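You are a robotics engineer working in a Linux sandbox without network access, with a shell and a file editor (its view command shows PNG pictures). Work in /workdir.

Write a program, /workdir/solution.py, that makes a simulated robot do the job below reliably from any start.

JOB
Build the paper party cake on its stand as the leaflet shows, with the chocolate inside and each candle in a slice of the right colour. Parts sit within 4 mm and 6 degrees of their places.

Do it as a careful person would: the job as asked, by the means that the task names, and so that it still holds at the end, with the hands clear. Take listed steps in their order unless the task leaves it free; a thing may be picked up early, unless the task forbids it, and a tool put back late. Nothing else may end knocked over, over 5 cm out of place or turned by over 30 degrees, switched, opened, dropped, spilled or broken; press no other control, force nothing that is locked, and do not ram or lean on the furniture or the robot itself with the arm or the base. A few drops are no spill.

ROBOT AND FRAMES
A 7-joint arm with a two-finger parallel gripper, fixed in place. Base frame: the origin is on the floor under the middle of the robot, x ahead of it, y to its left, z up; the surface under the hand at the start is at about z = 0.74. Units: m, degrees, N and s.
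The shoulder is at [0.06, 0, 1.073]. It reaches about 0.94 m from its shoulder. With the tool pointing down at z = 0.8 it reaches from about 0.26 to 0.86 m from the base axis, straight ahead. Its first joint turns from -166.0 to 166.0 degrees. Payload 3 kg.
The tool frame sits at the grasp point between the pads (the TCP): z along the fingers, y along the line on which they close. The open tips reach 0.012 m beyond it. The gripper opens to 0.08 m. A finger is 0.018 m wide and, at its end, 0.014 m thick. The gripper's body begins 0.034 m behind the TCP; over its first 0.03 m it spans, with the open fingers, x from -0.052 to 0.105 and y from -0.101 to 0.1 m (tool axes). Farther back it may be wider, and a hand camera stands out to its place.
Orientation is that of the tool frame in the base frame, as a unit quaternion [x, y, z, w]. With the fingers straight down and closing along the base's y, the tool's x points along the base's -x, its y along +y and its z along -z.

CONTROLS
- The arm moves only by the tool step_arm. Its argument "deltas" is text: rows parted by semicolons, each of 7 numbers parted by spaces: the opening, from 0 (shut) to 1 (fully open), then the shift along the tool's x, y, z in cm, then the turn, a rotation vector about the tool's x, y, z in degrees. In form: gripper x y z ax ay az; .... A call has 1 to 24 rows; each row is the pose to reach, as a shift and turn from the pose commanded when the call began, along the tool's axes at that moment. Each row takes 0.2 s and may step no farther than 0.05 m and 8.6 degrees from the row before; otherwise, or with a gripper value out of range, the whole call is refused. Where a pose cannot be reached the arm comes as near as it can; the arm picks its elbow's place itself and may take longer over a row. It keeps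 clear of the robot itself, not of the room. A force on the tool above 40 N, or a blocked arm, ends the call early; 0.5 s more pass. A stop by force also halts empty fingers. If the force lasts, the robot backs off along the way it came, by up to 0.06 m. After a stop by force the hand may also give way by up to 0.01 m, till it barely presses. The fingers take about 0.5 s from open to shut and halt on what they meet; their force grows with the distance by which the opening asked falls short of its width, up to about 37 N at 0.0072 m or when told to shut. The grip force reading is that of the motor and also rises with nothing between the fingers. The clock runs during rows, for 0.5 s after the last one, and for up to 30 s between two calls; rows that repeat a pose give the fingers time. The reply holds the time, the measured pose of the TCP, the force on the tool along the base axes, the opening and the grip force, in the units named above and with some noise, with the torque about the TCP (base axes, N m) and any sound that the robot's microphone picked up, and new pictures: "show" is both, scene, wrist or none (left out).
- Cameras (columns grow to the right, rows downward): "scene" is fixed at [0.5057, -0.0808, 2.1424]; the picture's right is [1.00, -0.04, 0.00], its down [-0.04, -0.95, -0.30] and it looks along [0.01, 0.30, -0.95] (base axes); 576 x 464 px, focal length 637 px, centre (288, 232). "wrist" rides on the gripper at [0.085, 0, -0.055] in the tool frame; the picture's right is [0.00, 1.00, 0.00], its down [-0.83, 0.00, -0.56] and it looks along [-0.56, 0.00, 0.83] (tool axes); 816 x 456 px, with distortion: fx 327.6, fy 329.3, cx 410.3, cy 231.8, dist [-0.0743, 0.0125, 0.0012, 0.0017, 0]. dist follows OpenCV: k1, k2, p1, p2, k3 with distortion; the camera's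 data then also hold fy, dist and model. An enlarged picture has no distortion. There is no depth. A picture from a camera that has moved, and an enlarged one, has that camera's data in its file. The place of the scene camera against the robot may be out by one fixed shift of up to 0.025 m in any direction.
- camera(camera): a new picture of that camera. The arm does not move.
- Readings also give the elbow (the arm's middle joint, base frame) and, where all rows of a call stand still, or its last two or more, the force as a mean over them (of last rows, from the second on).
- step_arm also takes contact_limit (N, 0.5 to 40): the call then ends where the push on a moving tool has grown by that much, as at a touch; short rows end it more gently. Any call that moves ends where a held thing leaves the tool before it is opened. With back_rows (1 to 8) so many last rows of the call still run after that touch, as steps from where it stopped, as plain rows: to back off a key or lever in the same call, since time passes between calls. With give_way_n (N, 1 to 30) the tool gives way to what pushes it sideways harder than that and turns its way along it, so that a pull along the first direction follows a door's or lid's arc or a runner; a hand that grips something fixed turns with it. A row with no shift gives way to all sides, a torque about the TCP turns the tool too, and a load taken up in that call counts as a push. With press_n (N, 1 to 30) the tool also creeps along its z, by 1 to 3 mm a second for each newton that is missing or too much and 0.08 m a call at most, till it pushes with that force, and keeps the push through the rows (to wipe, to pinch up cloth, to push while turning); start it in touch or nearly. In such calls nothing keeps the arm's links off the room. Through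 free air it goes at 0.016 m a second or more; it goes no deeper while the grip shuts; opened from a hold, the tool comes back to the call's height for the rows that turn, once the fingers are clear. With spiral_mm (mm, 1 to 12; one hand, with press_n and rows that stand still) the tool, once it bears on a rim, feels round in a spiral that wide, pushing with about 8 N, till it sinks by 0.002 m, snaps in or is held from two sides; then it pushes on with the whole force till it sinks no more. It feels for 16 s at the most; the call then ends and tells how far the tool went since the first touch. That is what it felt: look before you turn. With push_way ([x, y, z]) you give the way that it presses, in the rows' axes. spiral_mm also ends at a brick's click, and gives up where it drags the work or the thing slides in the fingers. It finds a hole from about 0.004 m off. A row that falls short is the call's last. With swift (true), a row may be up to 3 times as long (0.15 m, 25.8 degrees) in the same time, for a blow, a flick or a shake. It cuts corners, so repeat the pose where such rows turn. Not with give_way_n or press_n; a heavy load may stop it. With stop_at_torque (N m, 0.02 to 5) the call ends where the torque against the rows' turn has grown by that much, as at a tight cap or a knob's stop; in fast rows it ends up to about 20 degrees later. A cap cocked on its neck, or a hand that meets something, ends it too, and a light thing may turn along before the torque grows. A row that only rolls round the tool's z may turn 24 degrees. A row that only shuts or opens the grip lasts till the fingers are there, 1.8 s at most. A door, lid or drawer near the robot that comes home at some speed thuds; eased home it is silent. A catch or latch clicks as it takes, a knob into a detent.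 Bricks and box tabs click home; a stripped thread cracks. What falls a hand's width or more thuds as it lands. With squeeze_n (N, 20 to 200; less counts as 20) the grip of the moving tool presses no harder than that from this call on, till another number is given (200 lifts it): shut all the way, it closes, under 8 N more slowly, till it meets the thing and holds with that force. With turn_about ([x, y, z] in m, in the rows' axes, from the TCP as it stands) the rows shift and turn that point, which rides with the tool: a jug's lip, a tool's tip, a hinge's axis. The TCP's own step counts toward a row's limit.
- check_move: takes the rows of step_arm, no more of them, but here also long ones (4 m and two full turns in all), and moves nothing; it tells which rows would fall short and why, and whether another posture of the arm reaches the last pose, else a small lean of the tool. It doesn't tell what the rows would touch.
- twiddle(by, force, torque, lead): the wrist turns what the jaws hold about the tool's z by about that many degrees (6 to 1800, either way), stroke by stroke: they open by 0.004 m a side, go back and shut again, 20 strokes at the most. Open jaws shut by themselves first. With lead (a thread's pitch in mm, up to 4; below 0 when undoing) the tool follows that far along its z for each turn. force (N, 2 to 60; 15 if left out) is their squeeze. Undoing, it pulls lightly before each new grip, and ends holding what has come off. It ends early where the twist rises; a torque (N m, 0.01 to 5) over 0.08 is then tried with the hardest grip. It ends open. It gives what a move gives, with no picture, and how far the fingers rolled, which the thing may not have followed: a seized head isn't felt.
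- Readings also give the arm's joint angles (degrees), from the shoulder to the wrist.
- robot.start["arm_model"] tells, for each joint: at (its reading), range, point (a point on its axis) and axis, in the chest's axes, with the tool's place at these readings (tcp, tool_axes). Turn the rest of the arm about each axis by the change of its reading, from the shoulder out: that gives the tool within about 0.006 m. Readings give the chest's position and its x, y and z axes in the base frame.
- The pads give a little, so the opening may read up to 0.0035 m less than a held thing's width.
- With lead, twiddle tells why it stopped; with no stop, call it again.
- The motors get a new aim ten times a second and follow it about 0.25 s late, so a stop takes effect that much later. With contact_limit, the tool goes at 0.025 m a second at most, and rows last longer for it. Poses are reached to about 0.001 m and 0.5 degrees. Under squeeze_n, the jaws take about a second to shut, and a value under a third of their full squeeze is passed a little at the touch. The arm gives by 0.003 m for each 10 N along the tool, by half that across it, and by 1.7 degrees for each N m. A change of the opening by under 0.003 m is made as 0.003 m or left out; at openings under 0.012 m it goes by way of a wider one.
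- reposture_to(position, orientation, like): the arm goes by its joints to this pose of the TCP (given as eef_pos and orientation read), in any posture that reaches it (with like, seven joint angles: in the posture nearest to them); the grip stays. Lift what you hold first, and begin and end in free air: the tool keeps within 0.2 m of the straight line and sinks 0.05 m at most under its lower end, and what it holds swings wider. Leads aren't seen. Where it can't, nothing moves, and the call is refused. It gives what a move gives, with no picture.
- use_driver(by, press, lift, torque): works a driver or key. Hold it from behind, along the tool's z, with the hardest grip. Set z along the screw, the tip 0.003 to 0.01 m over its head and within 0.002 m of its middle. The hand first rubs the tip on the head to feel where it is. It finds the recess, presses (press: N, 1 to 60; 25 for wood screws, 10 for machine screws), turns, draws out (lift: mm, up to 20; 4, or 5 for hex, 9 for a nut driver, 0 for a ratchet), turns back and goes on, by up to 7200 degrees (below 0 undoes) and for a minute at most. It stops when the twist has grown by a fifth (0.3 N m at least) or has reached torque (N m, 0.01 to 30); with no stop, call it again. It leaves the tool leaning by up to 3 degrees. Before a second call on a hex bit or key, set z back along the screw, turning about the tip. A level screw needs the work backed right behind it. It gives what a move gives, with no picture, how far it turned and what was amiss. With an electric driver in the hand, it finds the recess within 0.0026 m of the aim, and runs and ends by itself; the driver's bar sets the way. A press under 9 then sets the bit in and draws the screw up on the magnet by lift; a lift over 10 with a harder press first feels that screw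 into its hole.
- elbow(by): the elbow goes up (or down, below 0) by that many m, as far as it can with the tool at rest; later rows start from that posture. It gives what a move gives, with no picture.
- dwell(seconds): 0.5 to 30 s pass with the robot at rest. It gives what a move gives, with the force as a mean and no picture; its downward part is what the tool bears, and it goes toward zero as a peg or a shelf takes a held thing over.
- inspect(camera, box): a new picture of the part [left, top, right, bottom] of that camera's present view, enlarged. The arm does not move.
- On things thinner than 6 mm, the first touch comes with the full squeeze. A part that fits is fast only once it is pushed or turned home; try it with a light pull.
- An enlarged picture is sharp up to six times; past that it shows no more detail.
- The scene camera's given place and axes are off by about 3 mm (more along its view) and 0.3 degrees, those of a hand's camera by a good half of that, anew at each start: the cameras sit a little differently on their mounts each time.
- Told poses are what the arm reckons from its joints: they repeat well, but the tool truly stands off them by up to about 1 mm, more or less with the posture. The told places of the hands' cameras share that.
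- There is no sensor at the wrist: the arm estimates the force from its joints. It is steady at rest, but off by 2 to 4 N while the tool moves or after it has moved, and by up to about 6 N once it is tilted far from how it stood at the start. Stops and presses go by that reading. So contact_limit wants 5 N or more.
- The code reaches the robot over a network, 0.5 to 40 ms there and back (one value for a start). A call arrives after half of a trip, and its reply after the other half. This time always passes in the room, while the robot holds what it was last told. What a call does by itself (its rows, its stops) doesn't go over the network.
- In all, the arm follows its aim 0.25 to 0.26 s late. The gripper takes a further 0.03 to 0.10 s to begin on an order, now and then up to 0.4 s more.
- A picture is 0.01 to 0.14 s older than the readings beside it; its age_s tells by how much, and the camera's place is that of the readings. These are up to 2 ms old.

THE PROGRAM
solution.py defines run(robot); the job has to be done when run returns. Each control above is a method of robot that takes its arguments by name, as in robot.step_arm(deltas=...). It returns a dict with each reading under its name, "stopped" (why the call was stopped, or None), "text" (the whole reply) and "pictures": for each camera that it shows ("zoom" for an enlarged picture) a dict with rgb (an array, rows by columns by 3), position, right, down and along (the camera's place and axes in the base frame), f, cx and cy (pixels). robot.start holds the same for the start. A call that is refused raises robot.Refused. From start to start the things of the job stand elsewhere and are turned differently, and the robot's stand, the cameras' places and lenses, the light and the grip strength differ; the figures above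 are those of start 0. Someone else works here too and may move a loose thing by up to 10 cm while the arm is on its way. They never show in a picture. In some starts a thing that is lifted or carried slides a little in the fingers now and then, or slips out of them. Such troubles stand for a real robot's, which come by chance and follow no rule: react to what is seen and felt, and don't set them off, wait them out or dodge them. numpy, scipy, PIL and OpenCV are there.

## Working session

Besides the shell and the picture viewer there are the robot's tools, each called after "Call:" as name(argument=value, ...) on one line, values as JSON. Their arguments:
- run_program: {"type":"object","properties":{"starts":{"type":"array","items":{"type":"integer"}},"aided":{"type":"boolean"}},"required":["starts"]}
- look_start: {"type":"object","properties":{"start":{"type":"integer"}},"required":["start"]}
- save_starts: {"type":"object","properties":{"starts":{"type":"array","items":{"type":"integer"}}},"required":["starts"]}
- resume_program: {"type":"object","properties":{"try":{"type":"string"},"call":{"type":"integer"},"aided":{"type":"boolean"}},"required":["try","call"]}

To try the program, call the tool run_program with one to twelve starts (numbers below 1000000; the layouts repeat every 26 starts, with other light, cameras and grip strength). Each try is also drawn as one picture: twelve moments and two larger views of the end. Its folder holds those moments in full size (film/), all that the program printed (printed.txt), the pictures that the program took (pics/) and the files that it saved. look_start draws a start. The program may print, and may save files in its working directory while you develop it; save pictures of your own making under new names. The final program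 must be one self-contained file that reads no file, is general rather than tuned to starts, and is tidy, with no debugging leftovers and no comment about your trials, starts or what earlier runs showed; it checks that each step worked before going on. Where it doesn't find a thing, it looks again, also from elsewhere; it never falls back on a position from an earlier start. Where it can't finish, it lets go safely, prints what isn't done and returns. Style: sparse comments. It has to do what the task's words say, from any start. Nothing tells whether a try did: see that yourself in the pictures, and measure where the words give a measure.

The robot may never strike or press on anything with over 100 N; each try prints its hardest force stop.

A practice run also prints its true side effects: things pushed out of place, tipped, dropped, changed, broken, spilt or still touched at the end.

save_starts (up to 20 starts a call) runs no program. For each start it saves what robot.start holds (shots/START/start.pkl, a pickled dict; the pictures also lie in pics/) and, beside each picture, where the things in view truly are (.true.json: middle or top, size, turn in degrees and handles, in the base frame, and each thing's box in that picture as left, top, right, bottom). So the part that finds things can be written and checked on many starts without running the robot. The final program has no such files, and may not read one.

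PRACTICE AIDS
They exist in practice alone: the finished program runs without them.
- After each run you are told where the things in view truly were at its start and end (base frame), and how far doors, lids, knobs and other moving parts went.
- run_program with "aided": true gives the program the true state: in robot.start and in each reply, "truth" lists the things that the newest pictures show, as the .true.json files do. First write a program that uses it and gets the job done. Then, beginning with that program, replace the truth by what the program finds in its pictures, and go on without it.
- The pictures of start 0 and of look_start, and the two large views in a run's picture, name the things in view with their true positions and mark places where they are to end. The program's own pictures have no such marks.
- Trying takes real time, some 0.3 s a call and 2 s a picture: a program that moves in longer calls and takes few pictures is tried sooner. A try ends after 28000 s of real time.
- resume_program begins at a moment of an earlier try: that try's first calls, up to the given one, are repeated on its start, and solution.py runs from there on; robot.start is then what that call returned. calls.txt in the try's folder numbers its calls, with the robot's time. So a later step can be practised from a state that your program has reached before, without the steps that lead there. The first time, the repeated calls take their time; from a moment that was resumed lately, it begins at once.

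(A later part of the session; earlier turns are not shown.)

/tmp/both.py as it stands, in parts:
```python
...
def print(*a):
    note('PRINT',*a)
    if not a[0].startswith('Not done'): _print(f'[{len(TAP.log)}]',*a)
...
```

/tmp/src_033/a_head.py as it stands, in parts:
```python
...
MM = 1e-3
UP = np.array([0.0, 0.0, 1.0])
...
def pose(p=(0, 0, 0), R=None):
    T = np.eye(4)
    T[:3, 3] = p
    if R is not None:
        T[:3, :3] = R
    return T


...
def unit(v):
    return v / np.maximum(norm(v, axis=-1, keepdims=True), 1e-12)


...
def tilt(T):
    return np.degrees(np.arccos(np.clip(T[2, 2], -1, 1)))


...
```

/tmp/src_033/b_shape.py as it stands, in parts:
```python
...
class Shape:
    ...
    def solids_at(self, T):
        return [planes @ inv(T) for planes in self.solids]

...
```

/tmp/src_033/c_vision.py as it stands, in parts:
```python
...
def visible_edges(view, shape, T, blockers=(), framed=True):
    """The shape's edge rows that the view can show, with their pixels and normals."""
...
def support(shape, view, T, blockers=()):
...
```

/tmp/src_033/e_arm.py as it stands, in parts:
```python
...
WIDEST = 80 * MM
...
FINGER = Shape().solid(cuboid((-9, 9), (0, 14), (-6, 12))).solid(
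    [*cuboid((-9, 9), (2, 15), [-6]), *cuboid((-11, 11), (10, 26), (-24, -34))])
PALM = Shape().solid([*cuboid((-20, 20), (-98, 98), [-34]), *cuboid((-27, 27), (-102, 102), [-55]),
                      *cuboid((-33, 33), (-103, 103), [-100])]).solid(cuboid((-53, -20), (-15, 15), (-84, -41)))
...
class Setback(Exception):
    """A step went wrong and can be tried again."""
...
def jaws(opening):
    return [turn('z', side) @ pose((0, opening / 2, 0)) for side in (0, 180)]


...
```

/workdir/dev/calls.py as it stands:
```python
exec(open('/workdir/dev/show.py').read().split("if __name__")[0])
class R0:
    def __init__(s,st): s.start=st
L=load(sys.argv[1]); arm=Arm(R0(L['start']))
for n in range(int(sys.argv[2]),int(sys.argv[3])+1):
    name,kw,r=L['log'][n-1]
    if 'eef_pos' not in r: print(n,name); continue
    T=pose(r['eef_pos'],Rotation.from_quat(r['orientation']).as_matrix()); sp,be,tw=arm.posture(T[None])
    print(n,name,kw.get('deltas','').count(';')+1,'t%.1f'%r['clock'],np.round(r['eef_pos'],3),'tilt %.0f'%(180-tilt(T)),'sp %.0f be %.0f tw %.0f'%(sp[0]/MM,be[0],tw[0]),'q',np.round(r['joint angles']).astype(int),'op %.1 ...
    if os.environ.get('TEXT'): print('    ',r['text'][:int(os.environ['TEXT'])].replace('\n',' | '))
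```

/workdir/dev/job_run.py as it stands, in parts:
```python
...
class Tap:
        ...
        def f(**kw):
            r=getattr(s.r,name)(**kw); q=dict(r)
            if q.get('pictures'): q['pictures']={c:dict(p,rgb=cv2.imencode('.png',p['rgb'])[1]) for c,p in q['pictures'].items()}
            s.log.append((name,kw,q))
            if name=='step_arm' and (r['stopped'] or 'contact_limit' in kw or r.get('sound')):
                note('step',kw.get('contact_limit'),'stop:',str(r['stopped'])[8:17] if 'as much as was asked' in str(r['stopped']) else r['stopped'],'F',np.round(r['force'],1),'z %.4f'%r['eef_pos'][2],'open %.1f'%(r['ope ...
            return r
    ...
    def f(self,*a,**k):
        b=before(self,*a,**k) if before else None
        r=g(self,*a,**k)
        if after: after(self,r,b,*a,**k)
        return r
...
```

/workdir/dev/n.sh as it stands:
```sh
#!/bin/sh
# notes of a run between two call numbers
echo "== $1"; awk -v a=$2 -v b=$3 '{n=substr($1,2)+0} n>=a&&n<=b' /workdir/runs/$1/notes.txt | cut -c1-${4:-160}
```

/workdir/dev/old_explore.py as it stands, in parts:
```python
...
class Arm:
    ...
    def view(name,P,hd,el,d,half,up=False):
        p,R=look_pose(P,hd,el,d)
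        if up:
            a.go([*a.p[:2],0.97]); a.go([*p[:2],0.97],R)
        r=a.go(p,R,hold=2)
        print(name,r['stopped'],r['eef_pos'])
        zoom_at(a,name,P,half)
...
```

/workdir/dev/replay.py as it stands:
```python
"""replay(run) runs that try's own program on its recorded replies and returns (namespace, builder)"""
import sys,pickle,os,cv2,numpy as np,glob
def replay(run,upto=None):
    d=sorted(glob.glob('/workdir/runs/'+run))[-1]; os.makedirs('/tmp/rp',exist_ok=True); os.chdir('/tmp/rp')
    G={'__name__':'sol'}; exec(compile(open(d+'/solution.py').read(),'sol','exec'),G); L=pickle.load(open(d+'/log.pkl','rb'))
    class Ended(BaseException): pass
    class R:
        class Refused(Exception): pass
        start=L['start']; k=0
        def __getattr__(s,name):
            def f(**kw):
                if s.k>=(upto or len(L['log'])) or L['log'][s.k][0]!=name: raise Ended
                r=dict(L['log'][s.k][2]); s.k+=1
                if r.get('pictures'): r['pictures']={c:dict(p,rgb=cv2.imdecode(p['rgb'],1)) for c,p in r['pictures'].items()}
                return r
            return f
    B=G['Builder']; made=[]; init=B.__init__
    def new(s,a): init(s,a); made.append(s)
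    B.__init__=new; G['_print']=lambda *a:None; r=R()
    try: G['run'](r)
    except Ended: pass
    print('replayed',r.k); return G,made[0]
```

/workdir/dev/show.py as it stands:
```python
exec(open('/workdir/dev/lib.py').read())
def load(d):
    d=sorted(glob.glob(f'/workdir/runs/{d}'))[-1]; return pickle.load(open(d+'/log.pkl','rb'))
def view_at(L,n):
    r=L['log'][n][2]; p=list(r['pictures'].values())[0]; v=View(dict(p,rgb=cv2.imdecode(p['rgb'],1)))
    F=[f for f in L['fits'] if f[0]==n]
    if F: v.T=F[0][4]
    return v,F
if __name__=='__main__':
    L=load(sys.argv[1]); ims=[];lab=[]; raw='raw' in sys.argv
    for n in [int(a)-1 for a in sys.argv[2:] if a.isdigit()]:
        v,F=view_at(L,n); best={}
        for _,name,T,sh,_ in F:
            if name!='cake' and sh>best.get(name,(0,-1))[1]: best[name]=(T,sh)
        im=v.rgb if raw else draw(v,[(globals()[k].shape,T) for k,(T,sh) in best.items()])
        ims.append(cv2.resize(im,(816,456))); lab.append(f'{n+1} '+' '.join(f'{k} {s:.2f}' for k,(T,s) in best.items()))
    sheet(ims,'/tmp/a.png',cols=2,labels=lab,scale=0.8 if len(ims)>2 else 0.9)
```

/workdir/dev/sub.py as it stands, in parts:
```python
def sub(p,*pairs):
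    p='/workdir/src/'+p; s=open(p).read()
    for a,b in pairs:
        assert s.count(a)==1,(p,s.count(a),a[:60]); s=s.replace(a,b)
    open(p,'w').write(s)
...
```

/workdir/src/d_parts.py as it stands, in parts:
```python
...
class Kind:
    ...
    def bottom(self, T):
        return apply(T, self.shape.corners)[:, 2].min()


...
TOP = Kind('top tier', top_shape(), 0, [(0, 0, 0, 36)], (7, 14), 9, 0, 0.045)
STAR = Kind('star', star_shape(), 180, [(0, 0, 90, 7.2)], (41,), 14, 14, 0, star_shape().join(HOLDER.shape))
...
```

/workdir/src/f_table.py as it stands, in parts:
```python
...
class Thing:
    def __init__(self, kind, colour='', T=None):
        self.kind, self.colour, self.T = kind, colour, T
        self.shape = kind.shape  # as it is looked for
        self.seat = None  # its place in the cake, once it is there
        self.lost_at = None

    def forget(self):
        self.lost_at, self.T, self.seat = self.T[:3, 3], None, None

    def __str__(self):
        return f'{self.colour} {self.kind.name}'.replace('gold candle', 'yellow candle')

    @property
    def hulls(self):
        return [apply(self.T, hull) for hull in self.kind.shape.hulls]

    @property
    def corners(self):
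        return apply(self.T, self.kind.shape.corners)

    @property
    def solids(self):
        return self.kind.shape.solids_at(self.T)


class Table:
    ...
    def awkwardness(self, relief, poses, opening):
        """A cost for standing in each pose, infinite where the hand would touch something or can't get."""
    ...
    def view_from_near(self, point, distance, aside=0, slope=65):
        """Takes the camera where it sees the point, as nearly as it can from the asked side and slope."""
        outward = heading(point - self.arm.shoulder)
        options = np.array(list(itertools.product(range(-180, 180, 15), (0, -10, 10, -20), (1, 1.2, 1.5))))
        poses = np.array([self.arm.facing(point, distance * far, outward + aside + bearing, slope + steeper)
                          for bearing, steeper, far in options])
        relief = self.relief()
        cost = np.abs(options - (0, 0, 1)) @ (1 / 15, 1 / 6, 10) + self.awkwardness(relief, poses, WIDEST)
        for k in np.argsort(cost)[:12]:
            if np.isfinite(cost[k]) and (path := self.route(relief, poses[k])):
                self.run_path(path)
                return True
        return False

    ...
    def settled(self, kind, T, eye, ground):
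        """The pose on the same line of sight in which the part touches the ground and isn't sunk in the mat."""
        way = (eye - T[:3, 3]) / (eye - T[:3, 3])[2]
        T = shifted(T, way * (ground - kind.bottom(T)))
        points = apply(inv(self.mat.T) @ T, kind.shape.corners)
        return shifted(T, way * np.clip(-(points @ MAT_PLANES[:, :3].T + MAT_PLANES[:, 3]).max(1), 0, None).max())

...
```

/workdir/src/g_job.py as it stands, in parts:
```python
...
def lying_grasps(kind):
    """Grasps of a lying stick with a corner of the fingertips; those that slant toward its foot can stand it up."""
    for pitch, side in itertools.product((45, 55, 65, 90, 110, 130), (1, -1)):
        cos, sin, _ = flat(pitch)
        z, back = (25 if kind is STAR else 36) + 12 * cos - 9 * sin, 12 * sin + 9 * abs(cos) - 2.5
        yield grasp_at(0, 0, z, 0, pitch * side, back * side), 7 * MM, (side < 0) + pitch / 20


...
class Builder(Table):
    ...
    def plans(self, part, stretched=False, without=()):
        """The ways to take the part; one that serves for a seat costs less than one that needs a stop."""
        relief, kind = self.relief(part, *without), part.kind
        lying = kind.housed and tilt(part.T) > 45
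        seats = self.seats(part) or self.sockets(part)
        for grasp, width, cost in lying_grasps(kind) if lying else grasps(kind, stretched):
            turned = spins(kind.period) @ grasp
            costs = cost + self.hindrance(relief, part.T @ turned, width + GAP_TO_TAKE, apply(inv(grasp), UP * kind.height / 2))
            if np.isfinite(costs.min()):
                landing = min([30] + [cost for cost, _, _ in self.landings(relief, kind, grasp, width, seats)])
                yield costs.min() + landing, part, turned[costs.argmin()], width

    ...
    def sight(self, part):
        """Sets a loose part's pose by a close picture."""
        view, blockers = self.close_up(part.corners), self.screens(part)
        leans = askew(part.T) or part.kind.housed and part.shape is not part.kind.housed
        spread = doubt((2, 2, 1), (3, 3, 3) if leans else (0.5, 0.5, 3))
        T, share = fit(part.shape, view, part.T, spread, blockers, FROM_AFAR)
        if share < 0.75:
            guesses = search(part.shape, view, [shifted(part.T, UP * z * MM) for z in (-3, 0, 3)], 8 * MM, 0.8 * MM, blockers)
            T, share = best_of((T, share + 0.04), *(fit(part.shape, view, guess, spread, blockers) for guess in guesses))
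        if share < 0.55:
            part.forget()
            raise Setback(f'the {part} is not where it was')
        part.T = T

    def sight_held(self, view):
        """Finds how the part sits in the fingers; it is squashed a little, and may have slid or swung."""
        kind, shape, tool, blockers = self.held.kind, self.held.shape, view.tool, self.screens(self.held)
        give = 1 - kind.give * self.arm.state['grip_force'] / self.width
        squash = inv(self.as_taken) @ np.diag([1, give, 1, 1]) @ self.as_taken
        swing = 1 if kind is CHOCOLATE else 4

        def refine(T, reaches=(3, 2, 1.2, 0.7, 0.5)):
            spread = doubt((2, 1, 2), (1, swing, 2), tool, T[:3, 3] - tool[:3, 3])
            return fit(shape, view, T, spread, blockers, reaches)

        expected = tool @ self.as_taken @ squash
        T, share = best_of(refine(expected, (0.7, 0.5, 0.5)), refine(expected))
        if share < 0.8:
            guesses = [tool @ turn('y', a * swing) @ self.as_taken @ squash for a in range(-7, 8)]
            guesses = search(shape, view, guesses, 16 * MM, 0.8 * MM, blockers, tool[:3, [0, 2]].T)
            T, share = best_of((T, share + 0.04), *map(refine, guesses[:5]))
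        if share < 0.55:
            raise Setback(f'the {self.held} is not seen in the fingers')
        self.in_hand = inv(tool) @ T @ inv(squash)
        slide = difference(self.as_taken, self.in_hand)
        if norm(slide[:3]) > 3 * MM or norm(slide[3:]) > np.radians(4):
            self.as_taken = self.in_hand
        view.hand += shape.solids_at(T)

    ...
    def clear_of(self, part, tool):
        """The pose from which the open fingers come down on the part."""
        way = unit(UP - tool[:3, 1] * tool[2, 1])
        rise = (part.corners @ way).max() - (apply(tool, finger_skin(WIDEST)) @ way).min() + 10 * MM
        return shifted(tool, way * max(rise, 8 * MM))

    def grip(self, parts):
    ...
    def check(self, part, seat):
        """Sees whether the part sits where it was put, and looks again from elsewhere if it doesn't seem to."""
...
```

```bash
cd /workdir && dev/n.sh 034_start8 84 112 200; dev/n.sh 034_start8 122 140 200;  dev/n.sh 034_start8 158 176 200
```

```text
== 034_start8
[84]  held [ 0.1 -0.  -0.5] [ 0.1  0.1 -0.1] [0.94, 0.94] open 51.1/3.0
[84]  cake [-0.   0.1  0.2] [0. 0. 0.]  [0.81]
[84]  left 0.1
[87]  cake [-0.1 -0.  -0.2] [ 0.   0.  -0.1]  [0.79]
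[87]  SITS  stand True [-0.3 -0.2  0.2] tilt 0.0 yaw 0.2 [0.94, 0.94]
[87]  SITS  stand True [-0.3 -0.2  0.2] tilt 0.0 yaw 0.2 []
[87] CHOOSE pink slice cost 1.6 pitch 0 w 51 tip 20.0 r 0.78
[90]  sight [ 0.2  0.2 -0.1] [-0.  -0.1  0.1] [0.83]
[92] step 6 stop: None F [-0.3 -0.7 -0.1] z 0.7794 open 60.9 
[93]  sight [ 0.1 -0.2 -0. ] [ 0.1  0.  -0. ] [0.88]
[96]  pinch None tries 1 51.1/3.6N
[98] step None stop: stopped in row 4: the held thing left the tool; the commanded pose is now the measured one F [-0.4  0.  -2.3] z 0.8497 open 50.0 
[98] PRINT Trying again: the part slipped out of the fingers.
[103]  coverage slice 0.82
[103] FOUND pink slice [-398.   20.   -2.] tilt 11
[103] CHOOSE pink slice cost 1.3 pitch 0 w 51 tip 20.0 r 0.79
[106]  sight [ 0.4  0.5 -0.1] [0.  0.1 0.1] [0.85]
[108] step 6 stop: None F [-0.1  0.8  0.8] z 0.7780 open 60.9 
[109]  sight [-0.2 -0.3 -0.1] [0. 0. 0.] [0.89]
[112]  pinch None tries 1 51.1/3.6N
== 034_start8
[123]  cake [-0.2  0.   0.2] [ 0.  0. -0.]  [0.84]
[123]  SITS  stand True [-0.1  0.4  0. ] tilt 0.0 yaw 0.1 [0.93, 0.92]
[123]  SITS  stand True [-0.1  0.4  0. ] tilt 0.0 yaw 0.1 []
[123] CHOOSE brown slice cost 1.1 pitch 0 w 51 tip 20.0 r 0.69
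[126]  sight [ 0.4 -0.3  0. ] [-0.   0.1 -0. ] [0.94]
[128] step 6 stop: None F [-0.5  0.  -0.2] z 0.7808 open 60.9 
[129]  sight [-0.1  0.1 -0. ] [ 0.  -0.  -0.1] [0.92]
[132]  pinch None tries 1 50.8/2.8N
[134] step None stop: stopped in row 10: the held thing left the tool; the commanded pose is now the measured one F [-1.8  0.9 -1.3] z 0.8589 open 50.0 
[134] PRINT Trying again: the part slipped out of the fingers.
[138]  coverage slice 0.75
[138] FOUND brown slice [-162.  -20.    0.] tilt 0
[138] CHOOSE brown slice cost 1.1 pitch 0 w 51 tip 20.0 r 0.77
== 034_start8
[159]  cake [ 0.   0.4 -0.3] [0. 0. 0.]  [0.91]
[159]  SITS  stand True [-0.1 -0.3  0.1] tilt 0.0 yaw 0.3 [0.88, 0.88]
[159]  SITS  stand True [-0.1 -0.3  0.1] tilt 0.0 yaw 0.3 []
[159] CHOOSE brown slice cost 2.9 pitch 0 w 51 tip 28.0 r 0.68
[162]  sight [ 0.1 -0.   0.1] [-0.   0.1 -0. ] [0.93]
[164] step 6 stop: None F [0.1 0.  1.5] z 0.7881 open 60.9 
[165]  sight [ 0.  -0.2 -0.2] [-0. -0. -0.] [0.94]
[168]  pinch None tries 1 50.8/2.8N
[170] step None stop: stopped in row 5: the held thing left the tool; the commanded pose is now the measured one F [-0.3  0.2 -1.1] z 0.8698 open 50.0 
[170] PRINT Trying again: the part slipped out of the fingers.
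[174]  coverage slice 0.74
[174] FOUND brown slice [-157.  -17.    0.] tilt 0
[174] CHOOSE brown slice cost 3.1 pitch 10 w 51 tip 20.0 r 0.69
```

```bash
cd /workdir && dev/n.sh 034_start7 287 400 170 | grep -v "cake \[" 
```

```text
== 034_start7
[287] PRINT DROP gold star [315. -10.  52.]
[288] PRINT Trying again: the part slipped out of the fingers.
[298]  coverage star 0.64
[298] FOUND gold star [314. -10.   0.] tilt 0
[298] CHOOSE gold star cost 0.5 pitch 0 w 7 tip 41.0 r 0.77
[302]  sight [ 1.5 -0.9  0.5] [ 0.3  0.4 -0.1] [0.9]
[304] step 6 stop: None F [ 0.7 -0.2  1.2] z 0.8025 open 17.0 
[305]  sight [-0.3 -0.3 -0. ] [0.2 0.2 0.5] [0.87]
[309]  held [ 0.2 -0.3 -0.4] [ 0.4 -0.8  0.7] [0.9, 0.9] open 7.3/31.0
[310] step 8 stop: None F [0.9 0.6 1.6] z 0.9483 open 7.3 
[311]  held [0.  0.  0.1] [-0.   0.2  0. ] [0.91, 0.91] open 7.3/31.0
[312] step 6 stop: None F [1.4 0.5 2.3] z 0.9285 open 7.3 
[313]  held [0.9 0.1 0.5] [-0.1  1.4 -0.2] [0.94, 0.94] open 7.3/31.0
[313]  left -1.1
[316]  SITS pink top tier True [ 1.1  0.2 -0. ] tilt 0.1 yaw 0.6 [0.9, 0.93]
[316]  SITS pink top tier True [ 1.1  0.2 -0. ] tilt 0.1 yaw 0.6 []
[316] CHOOSE blue candle cost 5.6 pitch 10 w 7 tip 32.0 r 0.71
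[320]  sight [ 0.2 -0.4  0.3] [0.2 0.1 0.1] [0.94]
[322] step 6 stop: None F [0.4 0.1 1. ] z 0.7945 open 17.3 
[323]  sight [-0.  -0.1 -0.2] [ 0.1 -0.  -0. ] [0.88]
[328] PRINT DROP blue candle [191.  -0. 134.]
[329] PRINT Trying again: the part slipped out of the fingers.
[336] step None stop: stopped in row 6: the force on the tool passed its limit at 44 N (the readings are from after the stop); the commanded pose is now the measured one 
[336] CHOOSE blue candle cost 7.9 pitch -30 w 7 tip 40.0 r 0.68
[340]  sight [-0.  -0.3 -0. ] [ 0.2 -0.  -0.1] [0.94]
[342] step 6 stop: None F [1.4 2.7 0.5] z 0.8040 open 17.0 
[343]  sight [0.3 0.  0. ] [-0.2  0.  -0. ] [0.94]
[347]  held [-0.4 -0.3  0.2] [ 0.2 -0.  -0.4] [0.83, 0.83] open 6.0/22.0
[348] step 8 stop: None F [1.8 1.4 0.9] z 0.8846 open 6.0 
[349]  held [ 0.1  0.  -0.1] [-0.   0.4  0. ] [0.8, '..', 0.8] open 6.0/20.9
[350] step 6 stop: None F [1.8 1.8 1.4] z 0.8638 open 6.0 
[351]  held [ 0.9  0.1 -0.6] [-0.   0.6  0.1] [0.88, 0.88] open 6.0/21.0
[351]  left -0.3
[354]  SITS pink slice True [ 1.  -1.6 -0. ] tilt 0.0 yaw -0.0 [0.87, 0.88]
[354]  SITS pink slice True [ 1.  -1.6 -0. ] tilt 0.0 yaw -0.0 []
[354] CHOOSE blue candle cost 7.9 pitch 20 w 7 tip 40.0 r 0.73
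[357]  sight [-0.3 -0.7  0.4] [-0.   0.  -0.1] [0.96]
[359] step 6 stop: None F [ 0.9 -0.6  1.7] z 0.8031 open 17.0 
[360]  sight [ 0.1  0.1 -0.2] [ 0.1 -0.1 -0.1] [0.97]
[365]  held [-0.7  0.   0.1] [ 0.  -0.4  0.1] [0.91, 0.91] open 6.0/21.7
[366] step 8 stop: None F [-0.1  0.4  2. ] z 0.8841 open 6.0 
[367]  held [ 0.4  0.  -0.3] [-0.  -0.1 -0.1] [0.92, 0.89] open 6.0/21.6
[368] step 8 stop: None F [ 0.5 -0.3  1.4] z 0.8831 open 6.0 
[369]  held [-0.1 -0.   0.1] [ 0. -0.  0.] [0.92, 0.92] open 6.0/21.2
[370] step 6 stop: in row 6: F [1.4 0.1 2.5] z 0.8633 open 6.0 
[371]  held [1.4 0.  0.5] [-0.   1.5 -0. ] [0.8, 0.8] open 6.0/21.5
[371]  left 0.1
[374]  SITS pink slice True [-0.2  0.2  0. ] tilt 0.0 yaw 0.0 [0.92, 0.92]
[374]  SITS pink slice True [-0.2  0.2  0. ] tilt 0.0 yaw 0.0 []
[374] CHOOSE blue candle cost 12.4 pitch 40 w 7 tip 40.0 r 0.64
[379] PRINT Trying again: the blue candle is not where it was.
[385] step None stop: stopped in row 6: the force on the tool passed its limit at 45 N (the readings are from after the stop); the commanded pose is now the measured one 
[385] CHOOSE blue candle cost 10.8 pitch 10 w 7 tip 32.0 r 0.64
[388] PRINT Trying again: the blue candle is not where it was.
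[394] step None stop: stopped in row 6: the force on the tool passed its limit at 44 N (the readings are from after the stop); the commanded pose is now the measured one 
[394] CHOOSE blue candle cost 10.8 pitch 10 w 7 tip 32.0 r 0.64
[397] PRINT Trying again: the blue candle is not where it was.
```

```bash
cd /workdir && dev/n.sh 034_start6 305 375 170 | grep -v "cake \[" 
```

```text
== 034_start6
[305] PRINT DROP gold star [210.  -6.  87.]
[306] PRINT Trying again: the part slipped out of the fingers.
[316]  coverage star 0.49
[316] FOUND gold star [210. -13.   4.] tilt 90
[316] CHOOSE gold star cost 19.4 pitch -45 w 7 tip 12.3 r 0.73
[320]  sight [ 0.2  0.3 -0.7] [ 0.3  1.9 -0.1] [0.81]
[322] step 6 stop: None F [ 0.  -0.1 -0.8] z 0.7650 open 17.0 
[323]  sight [ 0.2  0.1 -0.2] [ 1.  -0.2  0. ] [0.82]
[328]  held [-0.7  0.5  0.3] [-0.2 -0.4  0.4] [0.76, '..', 0.77] open 5.4/21.4
[329] step 8 stop: None F [-0.4  1.2  0.2] z 0.9220 open 5.4 
[330]  held [ 0.1  0.  -0. ] [-0.   0.5  0.2] [0.75, '..', 0.76] open 5.4/21.6
[331] step 6 stop: None F [-0.9 -0.3 -0.7] z 0.9054 open 5.4 
[332] PRINT Trying again: the gold star is not seen in the fingers.
[334]  held [-0.2  0.1  0.2] [-0.1 -0.7  0.2] [0.74, '..', 0.74] open 5.4/21.3
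[335] step 8 stop: None F [-0.6  0.1 -0.6] z 0.9226 open 5.4 
[336]  held [0. 0. 0.] [-0.   0.7  0.2] [0.73, '..', 0.73] open 5.4/21.7
[337] step 6 stop: None F [-0.3  0.7 -0.2] z 0.9058 open 5.4 
[338] PRINT Trying again: the gold star is not seen in the fingers.
[341] step 6 stop: None F [0.2 0.2 1.1] z 0.7792 open 5.4 
[347]  coverage star 0.64
[347] FOUND gold star [-189.  -41.    3.] tilt 88
[347] CHOOSE gold star cost 6.8 pitch -45 w 7 tip 12.3 r 0.56
[351]  sight [ 0.8 -0.2 -0.8] [-1.7 -1.3 -0.2] [0.83]
[351] PRINT Trying again: the gold star has to be taken another way.
[351] PRINT Trying again: no way to take the gold star.
[355]  coverage star 0.63
[355] FOUND gold star [-189.  -41.    4.] tilt 90
[355] CHOOSE gold star cost 7.1 pitch 90 w 7 tip 5.0 r 0.56
[358]  sight [-0.5  0.2 -0.9] [-2.1  0.5 -0.1] [0.91]
[358] PRINT Trying again: the gold star has to be taken another way.
[358] CHOOSE gold star cost 6.6 pitch -45 w 7 tip 12.3 r 0.56
[363]  sight [ 1.2  0.1 -0.1] [0.3 0.4 0. ] [0.81]
[365] step 6 stop: None F [-1.2  0.8  0.6] z 0.7647 open 16.7 
[366]  sight [ 0.2 -0.2  0.2] [ 0.5 -0.9 -0. ] [0.84]
[370] PRINT Trying again: the move was stopped (fell short).
[370] PRINT Stopped: the move was stopped (fell short).
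[373] step 6 stop: None F [0.4 0.  2.8] z 0.7795 open 5.4 
[375] PRINT Not done: the gold star is not in its place.
[375] PRINT Not done: the blue candle is not in its place.
[375] PRINT Not done: the blue candle is not in its place.
[375] PRINT Not done: the blue candle is not in its place.
[375] PRINT Not done: the yellow candle is not in its place.
[375] PRINT Not done: the yellow candle is not in its place.
[375] PRINT Not done: the yellow candle is not in its place.
```

```bash
cd /workdir && python3 dev/calls.py 034_start7 329 338 | cut -c1-200; python3 dev/calls.py 034_start6 327 332 | cut -c1-200; python3 dev/calls.py 034_start6 366 375 | cut -c1-200; python3 dev/show.py 034_start6 328 330 332 338; cp /tmp/a.png /tmp/b.png; python3 dev/show.py 034_start7 332 335 337 379
```

```text
329 step_arm 20 t426.4 [0.537 0.351 0.884] tilt 10 sp 220 be 38 tw -45 q [ 19  23  20 118 -28  41 -83] op 0.0/18.2 F [0.  0.  1.3]  
330 step_arm 2 t427.5 [0.537 0.351 0.884] tilt 10 sp 220 be 38 tw -45 q [ 19  23  20 119 -28  41 -83] op 13.0/0.0 F [ 0.1 -0.1  1.2]  
331 inspect
332 step_arm 20 t432.3 [0.548 0.359 0.914] tilt 17 sp 134 be 69 tw 35 q [28 30 10 98 -6 70 -7] op 13.0/0.1 F [0.3 0.6 1.7]  
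333 step_arm 5 t433.8 [0.551 0.359 0.903] tilt 19 sp 123 be 72 tw 45 q [29 33  9 95 -5 72  3] op 13.0/0.0 F [-0.5 -0.3  1.5]  
334 inspect
335 step_arm 20 t438.5 [0.565 0.316 0.983] tilt 5 sp 192 be 55 tw -49 q [ 11  15  21 113   0  55 -89] op 13.0/0.2 F [0.6 0.3 1.4]  
336 step_arm 6 t440.8 [0.571 0.314 0.955] tilt 5 sp 198 be 50 tw -55 q [ 13  18  19 114   0  49 -95] op 13.0/0.1 F [ 1.3 -0.6  4.8] stopped in row 6: the force on the tool passed its limit at  
337 step_arm 20 t446.3 [0.654 0.196 0.875] tilt 30 sp 196 be 40 tw -67 q [  -4   28   18  115   38   35 -106] op 13.0/0.1 F [1.5 1.2 0.8]  
338 step_arm 3 t447.4 [0.654 0.196 0.84 ] tilt 30 sp 191 be 38 tw -71 q [  -4   33   19  114   38   32 -108] op 13.0/0.1 F [ 1.5 -0.2  0.9]  
327 step_arm 14 t434.9 [0.579 0.252 0.931] tilt 46 sp 247 be 13 tw -102 q [  21   12    9  129  119   12 -132] op 5.4/21.4 F [ 0.3 -0.3 -0.2]  
328 inspect
329 step_arm 5 t436.8 [0.58  0.251 0.922] tilt 46 sp 259 be 18 tw -93 q [  19   13    9  130  109   17 -129] op 5.4/21.6 F [-0.4  1.2  0.2]  
330 inspect
331 step_arm 5 t438.7 [0.58  0.25  0.905] tilt 46 sp 258 be 19 tw -96 q [  19   15    8  129  113   18 -134] op 5.4/22.0 F [-0.9 -0.3 -0.7]  
332 inspect
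366 inspect
367 step_arm 2 t506.3 [0.399 0.36  0.765] tilt 44 sp 296 be 31 tw 28 q [  99   50  -34  146   26  -33 -138] op 5.4/24.1 F [-1.2  0.7  0.8]  
368 step_arm 5 t507.8 [0.4   0.361 0.785] tilt 44 sp 302 be 30 tw 25 q [ 101   47  -37  148   26  -31 -139] op 5.4/23.2 F [-0.8  0.2 -0.4]  
369 elbow 1 t508.8 [0.4   0.36  0.785] tilt 44 sp 302 be 30 tw 25 q [  98   46  -34  147   30  -32 -144] op 5.4/23.9 F [-0.8  0.2 -0.2]  
370 step_arm 20 t513.1 [0.4   0.36  1.019] tilt 44 sp 359 be 23 tw -30 q [ 164   30 -113  156  -10    2 -127] op 5.4/23.9 F [ 0.2 -0.1 -1.5]  
371 step_arm 13 t517.2 [0.414 0.364 0.809] tilt 0 sp 295 be 23 tw -104 q [  79   25  -30  134   29   26 -170] op 5.4/23.7 F [-0.9  0.4  0.9]  
372 elbow 1 t518.2 [0.414 0.364 0.809] tilt 0 sp 295 be 23 tw -104 q [  68   23  -20  135   19   25 -163] op 5.4/23.5 F [-1.3  1.   0. ]  
373 step_arm 3 t520.2 [0.415 0.365 0.78 ] tilt 0 sp 290 be 20 tw -104 q [  66   28  -17  133   22   21 -165] op 5.4/23.8 F [0.4 0.  2.8]  
374 step_arm 2 t521.3 [0.415 0.365 0.78 ] tilt 0 sp 290 be 20 tw -104 q [  66   28  -17  133   22   21 -165] op 12.6/0.0 F [0.2 0.1 2.9]  
375 step_arm 6 t523.1 [0.414 0.364 0.824] tilt 0 sp 297 be 25 tw -104 q [  68   21  -20  135   16   26 -161] op 12.6/0.1 F [-0.2  1.4 -0.9]  Traceback (most recent call last):
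  File "/workdir/dev/show.py", line 12, in <module>
    v,F=view_at(L,n); best={}
        ~~~~~~~^^^^^
  File "/workdir/dev/show.py", line 5, in view_at
    r=L['log'][n][2]; p=list(r['pictures'].values())[0]; v=View(dict(p,rgb=cv2.imdecode(p['rgb'],1)))
                        ~~~~~~~~~~~~~~~~~~~~~~~~~~~~^^^
IndexError: list index out of range
```

View /tmp/b.png

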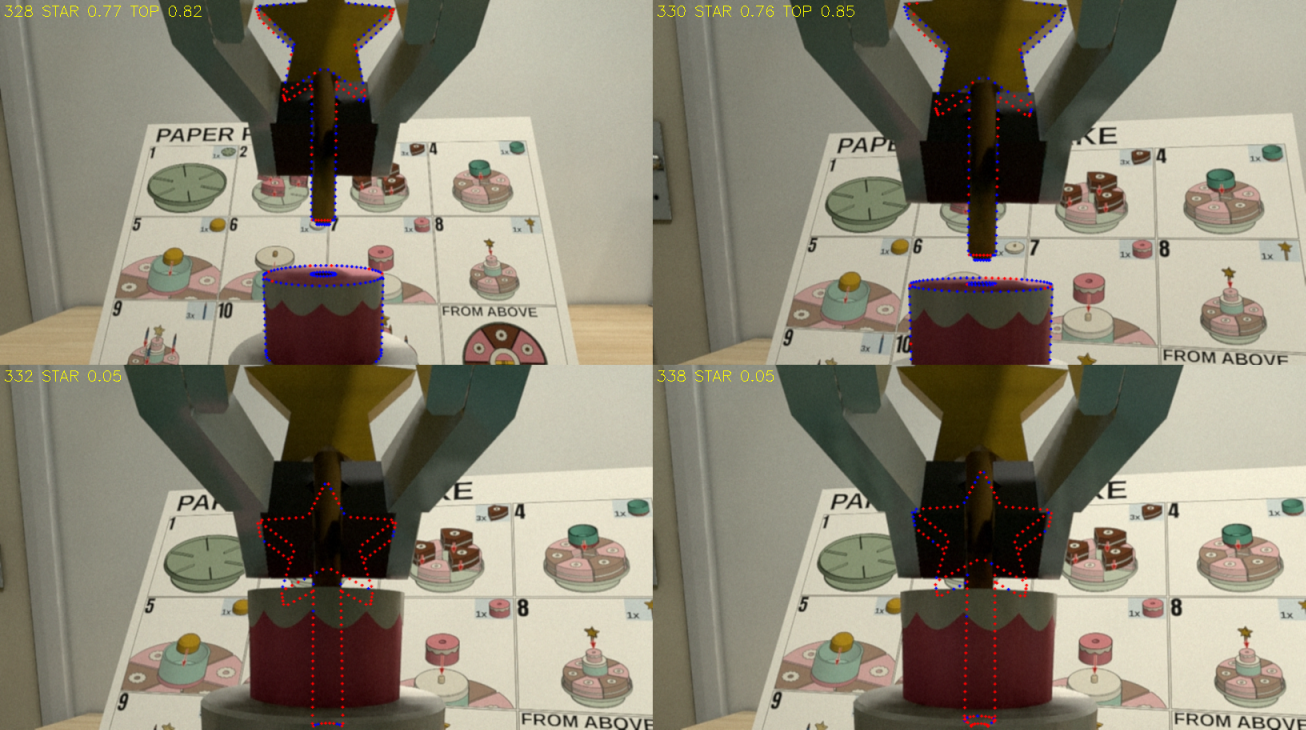

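View /tmp/a.png

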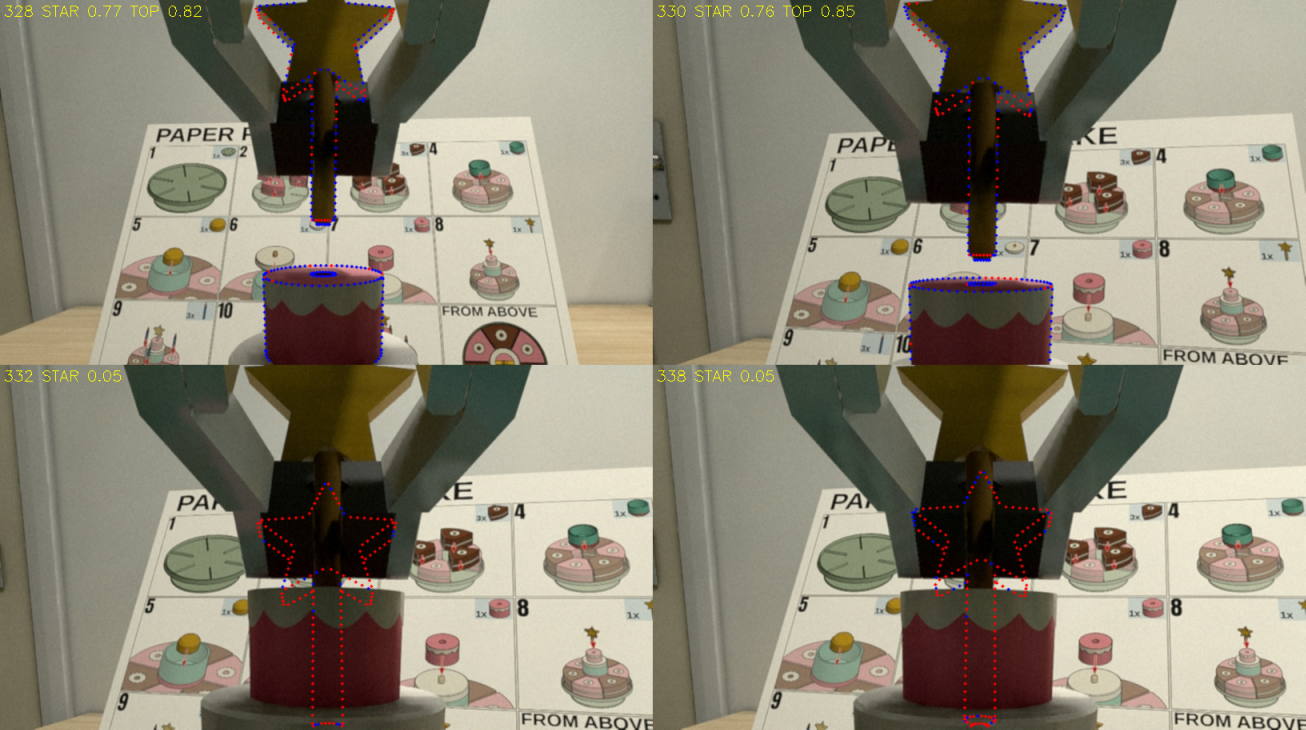

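```bash
cd /workdir && dev/n.sh 034_start2 301 368 150 | grep -v "cake \["; dev/n.sh 034_start13 323 518 150 | grep "PRINT\|FOUND\|CHOOSE\|cover"; dev/n.sh 034_start8 325 440 150 | grep "PRINT\|FOUND\|CHOOSE\|cover"; python3 - <<'E'
import cv2,numpy as np,glob
ims=[cv2.imread(f'/workdir/runs/034_start{k}/film.png') for k in (8,13,2)]
print(ims[0].shape)
E
```

```text
== 034_start2
[301] PRINT DROP gold star [304. -11.  66.]
[302] PRINT Trying again: the part slipped out of the fingers.
[306]  coverage star 0.58
[306] FOUND gold star [299. -14.   3.] tilt 89
[306] CHOOSE yellow candle cost 0.4 pitch 10 w 7 tip 32.0 r 0.79
[306] CHOOSE yellow candle cost 0.4 pitch 10 w 7 tip 32.0 r 0.79
[309]  sight [ 0.7 -0.2  0.5] [-0.2  0.3 -0. ] [0.98]
[311] step 6 stop: None F [ 1.3 -0.2  1.2] z 0.7952 open 16.7 
[312]  sight [ 0.2  0.1 -0.6] [ 0.1  0.1 -0. ] [0.93]
[317] PRINT DROP yellow candle [  9.  33. 132.]
[318] PRINT Trying again: the part slipped out of the fingers.
[322]  coverage candle 0.40
[322] FOUND yellow candle [-31. 132.   3.] tilt 71
[322] CHOOSE gold star cost 9.9 pitch 90 w 7 tip 5.0 r 0.79
[326]  sight [ 0.4 -0.9  0. ] [-0.1  0.4  0.2] [0.88]
[328] step 6 stop: None F [ 0.7 -0.4  1.7] z 0.7628 open 17.0 
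[329]  sight [-0.   0.1 -0.1] [ 0.1 -0.1  0. ] [0.92]
[334]  held [-0.6 -0.5  0.7] [-0.4 -0.1 -0.1] [0.92, 0.92] open 5.8/18.1
[335] step 8 stop: None F [-0.9 -0.1  0.7] z 0.9120 open 5.8 
[336]  held [-0.  -0.  -0.1] [ 0.  -0.1  0. ] [0.92, 0.92] open 5.8/17.9
[337] step 6 stop: None F [-1.1  1.7  1.8] z 0.9032 open 5.8 
[338]  held [-0.   0.  -0.5] [-0.  -0.5 -0. ] [0.93, 0.93] open 5.8/18.0
[338]  left 0.1
[347] PRINT Trying again: the gold star is not where it was put.
[355]  coverage star 0.55
[355] FOUND gold star [-67.  67.   3.] tilt 89
[355] CHOOSE gold star cost 5.1 pitch -55 w 7 tip 10.3 r 0.65
[360]  sight [-0.2  0.5 -1. ] [-0.3 -0.  -0.3] [0.81]
[360] PRINT Trying again: the gold star has to be taken another way.
[360] PRINT Trying again: no way to take the gold star.
[364]  coverage star 0.66
[364] FOUND gold star [-68.  67.   4.] tilt 90
[364] CHOOSE gold star cost 5.1 pitch -55 w 7 tip 10.3 r 0.65
[368]  sight [ 0.  -0.2 -1.1] [-0.4  0.7 -0.2] [0.82]
[368] PRINT Trying again: the gold star has to be taken another way.
[368] PRINT Trying again: no way to take the gold star.
[368] PRINT Stopped: no way to take the gold star.
[368] PRINT Not done: the gold star is not in its place.
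[368] PRINT Not done: the blue candle is not in its place.
[368] PRINT Not done: the blue candle is not in its place.
[368] PRINT Not done: the blue candle is not in its place.
[368] PRINT Not done: the yellow candle is not in its place.
[368] PRINT Not done: the yellow candle is not in its place.
[368] PRINT Not done: the yellow candle is not in its place.
[323] PRINT DROP blue candle [ -5.  21. 172.]
[324] PRINT Trying again: the part slipped out of the fingers.
[360]  coverage candle 0.50
[360] FOUND blue candle [21. 44. 76.] tilt 60
[360] CHOOSE blue candle cost 2.8 pitch 45 w 7 tip 23.3 r 0.71
[364] PRINT Trying again: the blue candle is not where it was.
[397] CHOOSE blue candle cost 5.7 pitch 10 w 7 tip 32.0 r 0.76
[418] CHOOSE blue candle cost 6.6 pitch 20 w 7 tip 32.0 r 0.71
[437] PRINT Trying again: the blue candle was not found.
[465]  coverage candle 0.55
[465] FOUND blue candle [19. 42. 76.] tilt 60
[465] CHOOSE blue candle cost 3.8 pitch 45 w 7 tip 23.3 r 0.71
[469] PRINT Trying again: the blue candle is not where it was.
[497]  coverage candle 0.16
[497] FOUND blue candle [138. 143.   3.] tilt 75
[497] PRINT Trying again: no way to take the blue candle.
[509]  coverage candle 0.66
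[509] FOUND blue candle [ 5. 35. 77.] tilt 89
[509] PRINT Trying again: no way to take the blue candle.
[512]  coverage candle 0.28
[512] FOUND blue candle [63. 75. 39.] tilt 76
[512] PRINT Trying again: no way to take the blue candle.
[515]  coverage candle 0.14
[515] FOUND blue candle [70. 62. 19.] tilt 106
[515] PRINT Trying again: no way to take the blue candle.
[518]  coverage candle 0.49
[518] FOUND blue candle [ 4. 35. 77.] tilt 90
[518] PRINT Trying again: no way to take the blue candle.
[518] PRINT Stopped: no way to take the blue candle.
[518] PRINT Not done: the blue candle is not in its place.
[518] PRINT Not done: the yellow candle is not in its place.
[518] PRINT Not done: the yellow candle is not in its place.
[518] PRINT Not done: the yellow candle is not in its place.
[325] PRINT DROP gold star [ 78.  -2. 130.]
[326] PRINT Trying again: the part slipped out of the fingers.
[362]  coverage star 0.14
[362] FOUND gold star [77.  0.  4.] tilt 90
[362] PRINT Trying again: no way to take the gold star.
[366]  coverage star 0.02
[389]  coverage star 0.14
[389] FOUND gold star [79. -1.  7.] tilt 91
[389] PRINT Trying again: no way to take the gold star.
[393]  coverage star 0.03
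[416]  coverage star 0.09
[440] PRINT Trying again: the gold star was not found.
(1000, 1280, 3)
```

View /workdir/runs/034_start8/film.png

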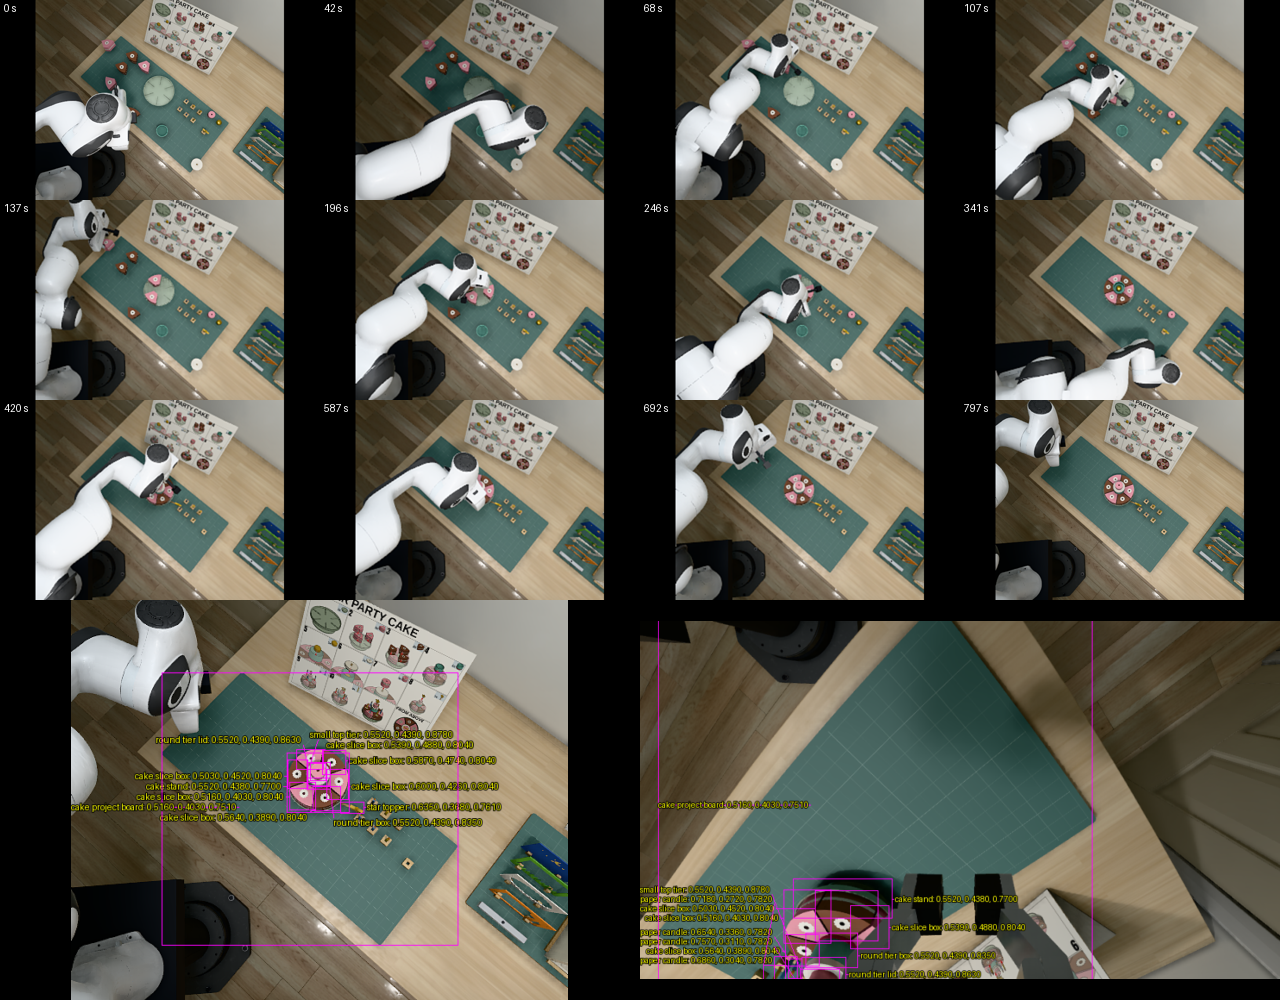

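```bash
cd /workdir && python3 - <<'E'
import sys; sys.path.insert(0,'dev')
from sub import *
sub('f_table.py',("self.awkwardness(relief, poses, WIDEST)","self.awkwardness(relief, poses, self.arm.opening)"),
('''    def __str__(self):''','''    @property
    def lying(self):
        return bool(self.kind.housed) and tilt(self.T) > 45

    def __str__(self):'''))
sub('g_job.py',
('''        lying = kind.housed and tilt(part.T) > 45
''',''),
("lying_grasps(kind) if lying else","lying_grasps(kind) if part.lying else"),
('''            raise Setback(f'the {part} is not where it was')
        part.T = T
''','''            raise Setback(f'the {part} is not where it was')
        part.T = self.settled(part.kind, T, view.eye, part.kind.bottom(part.T)) if part.lying else T
'''),
('''        way = unit(UP - tool[:3, 1] * tool[2, 1])
''','''        way = unit(UP - tool[:3, 1] * tool[2, 1])
        if part.kind is STAR and abs(tool[:3, 1] @ part.T[:3, 0]) > 0.7:  # held by its stick, under its points
            way = -part.T[:3, 1] * np.sign(tool[:3, 2] @ part.T[:3, 1])
'''),
('''        expected = tool @ self.as_taken @ squash
''','''        expected = tool @ self.as_taken @ squash
        if visible_edges(view, shape, expected, blockers)[0][:, 6].sum() < 0.08 * shape.bulk:
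            return
'''),
('''                part.T = T
                with contextlib.suppress(Setback):
                    self.check(part, seat)
                return
''','''                part.T = T
                try:
                    self.check(part, seat)
                except Setback:
                    part.T = None
                return
'''))
E
./build.sh dev/job_run.py; cat > /tmp/vis.py <<'E'
exec(open('/workdir/dev/replay.py').read())
G,b=replay('034_start6',332)
E
OMP_NUM_THREADS=1 python3 - <<'E'
exec(open('/workdir/dev/show.py').read().split("if __name__")[0])
L=load('034_start6')
for n in (330,332):
    v,F=view_at(L,n-1); r=[x[2] for x in L['log'][:n] if 'eef_pos' in x[2]][-1]
    tool=pose(r['eef_pos'],Rotation.from_quat(r['orientation']).as_matrix())
    if n==330:
        T=max((f for f in F if f[1]=='STAR'),key=lambda f:f[3])[2]; ih=inv(tool)@T; top=[f for f in F if f[1]=='TOP'][0][2]
    solids = PALM.solids_at(tool) + [s for jaw in jaws(r['opening']) for s in FINGER.solids_at(tool @ jaw)]
    v.hand = [planes - (0, 0, 0, 1.2 * MM) for planes in solids]
    print(n,visible_edges(v,STAR.shape,tool@ih,TOP.shape.solids_at(top))[0][:,6].sum()/STAR.shape.bulk,support(STAR.shape,v,tool@ih,TOP.shape.solids_at(top)),[round(f[3],2) for f in F if f[1]=='STAR'], v.eye-top[:3,3])
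E
```

```text
1693 solution.py
330 0.1487603305785124 0.7563972412932163 [np.float64(0.75), np.float64(0.76), np.float64(0.55), np.float64(0.59), np.float64(0.52), np.float64(0.49), np.float64(0.66)] [-0.068 -0.088  0.035]
332 0.008264462809917356 0.0 [0.0, 0.0, np.float64(0.02), np.float64(0.02), np.float64(0.05), 0.0, 0.0] [-0.067 -0.089  0.017]
```

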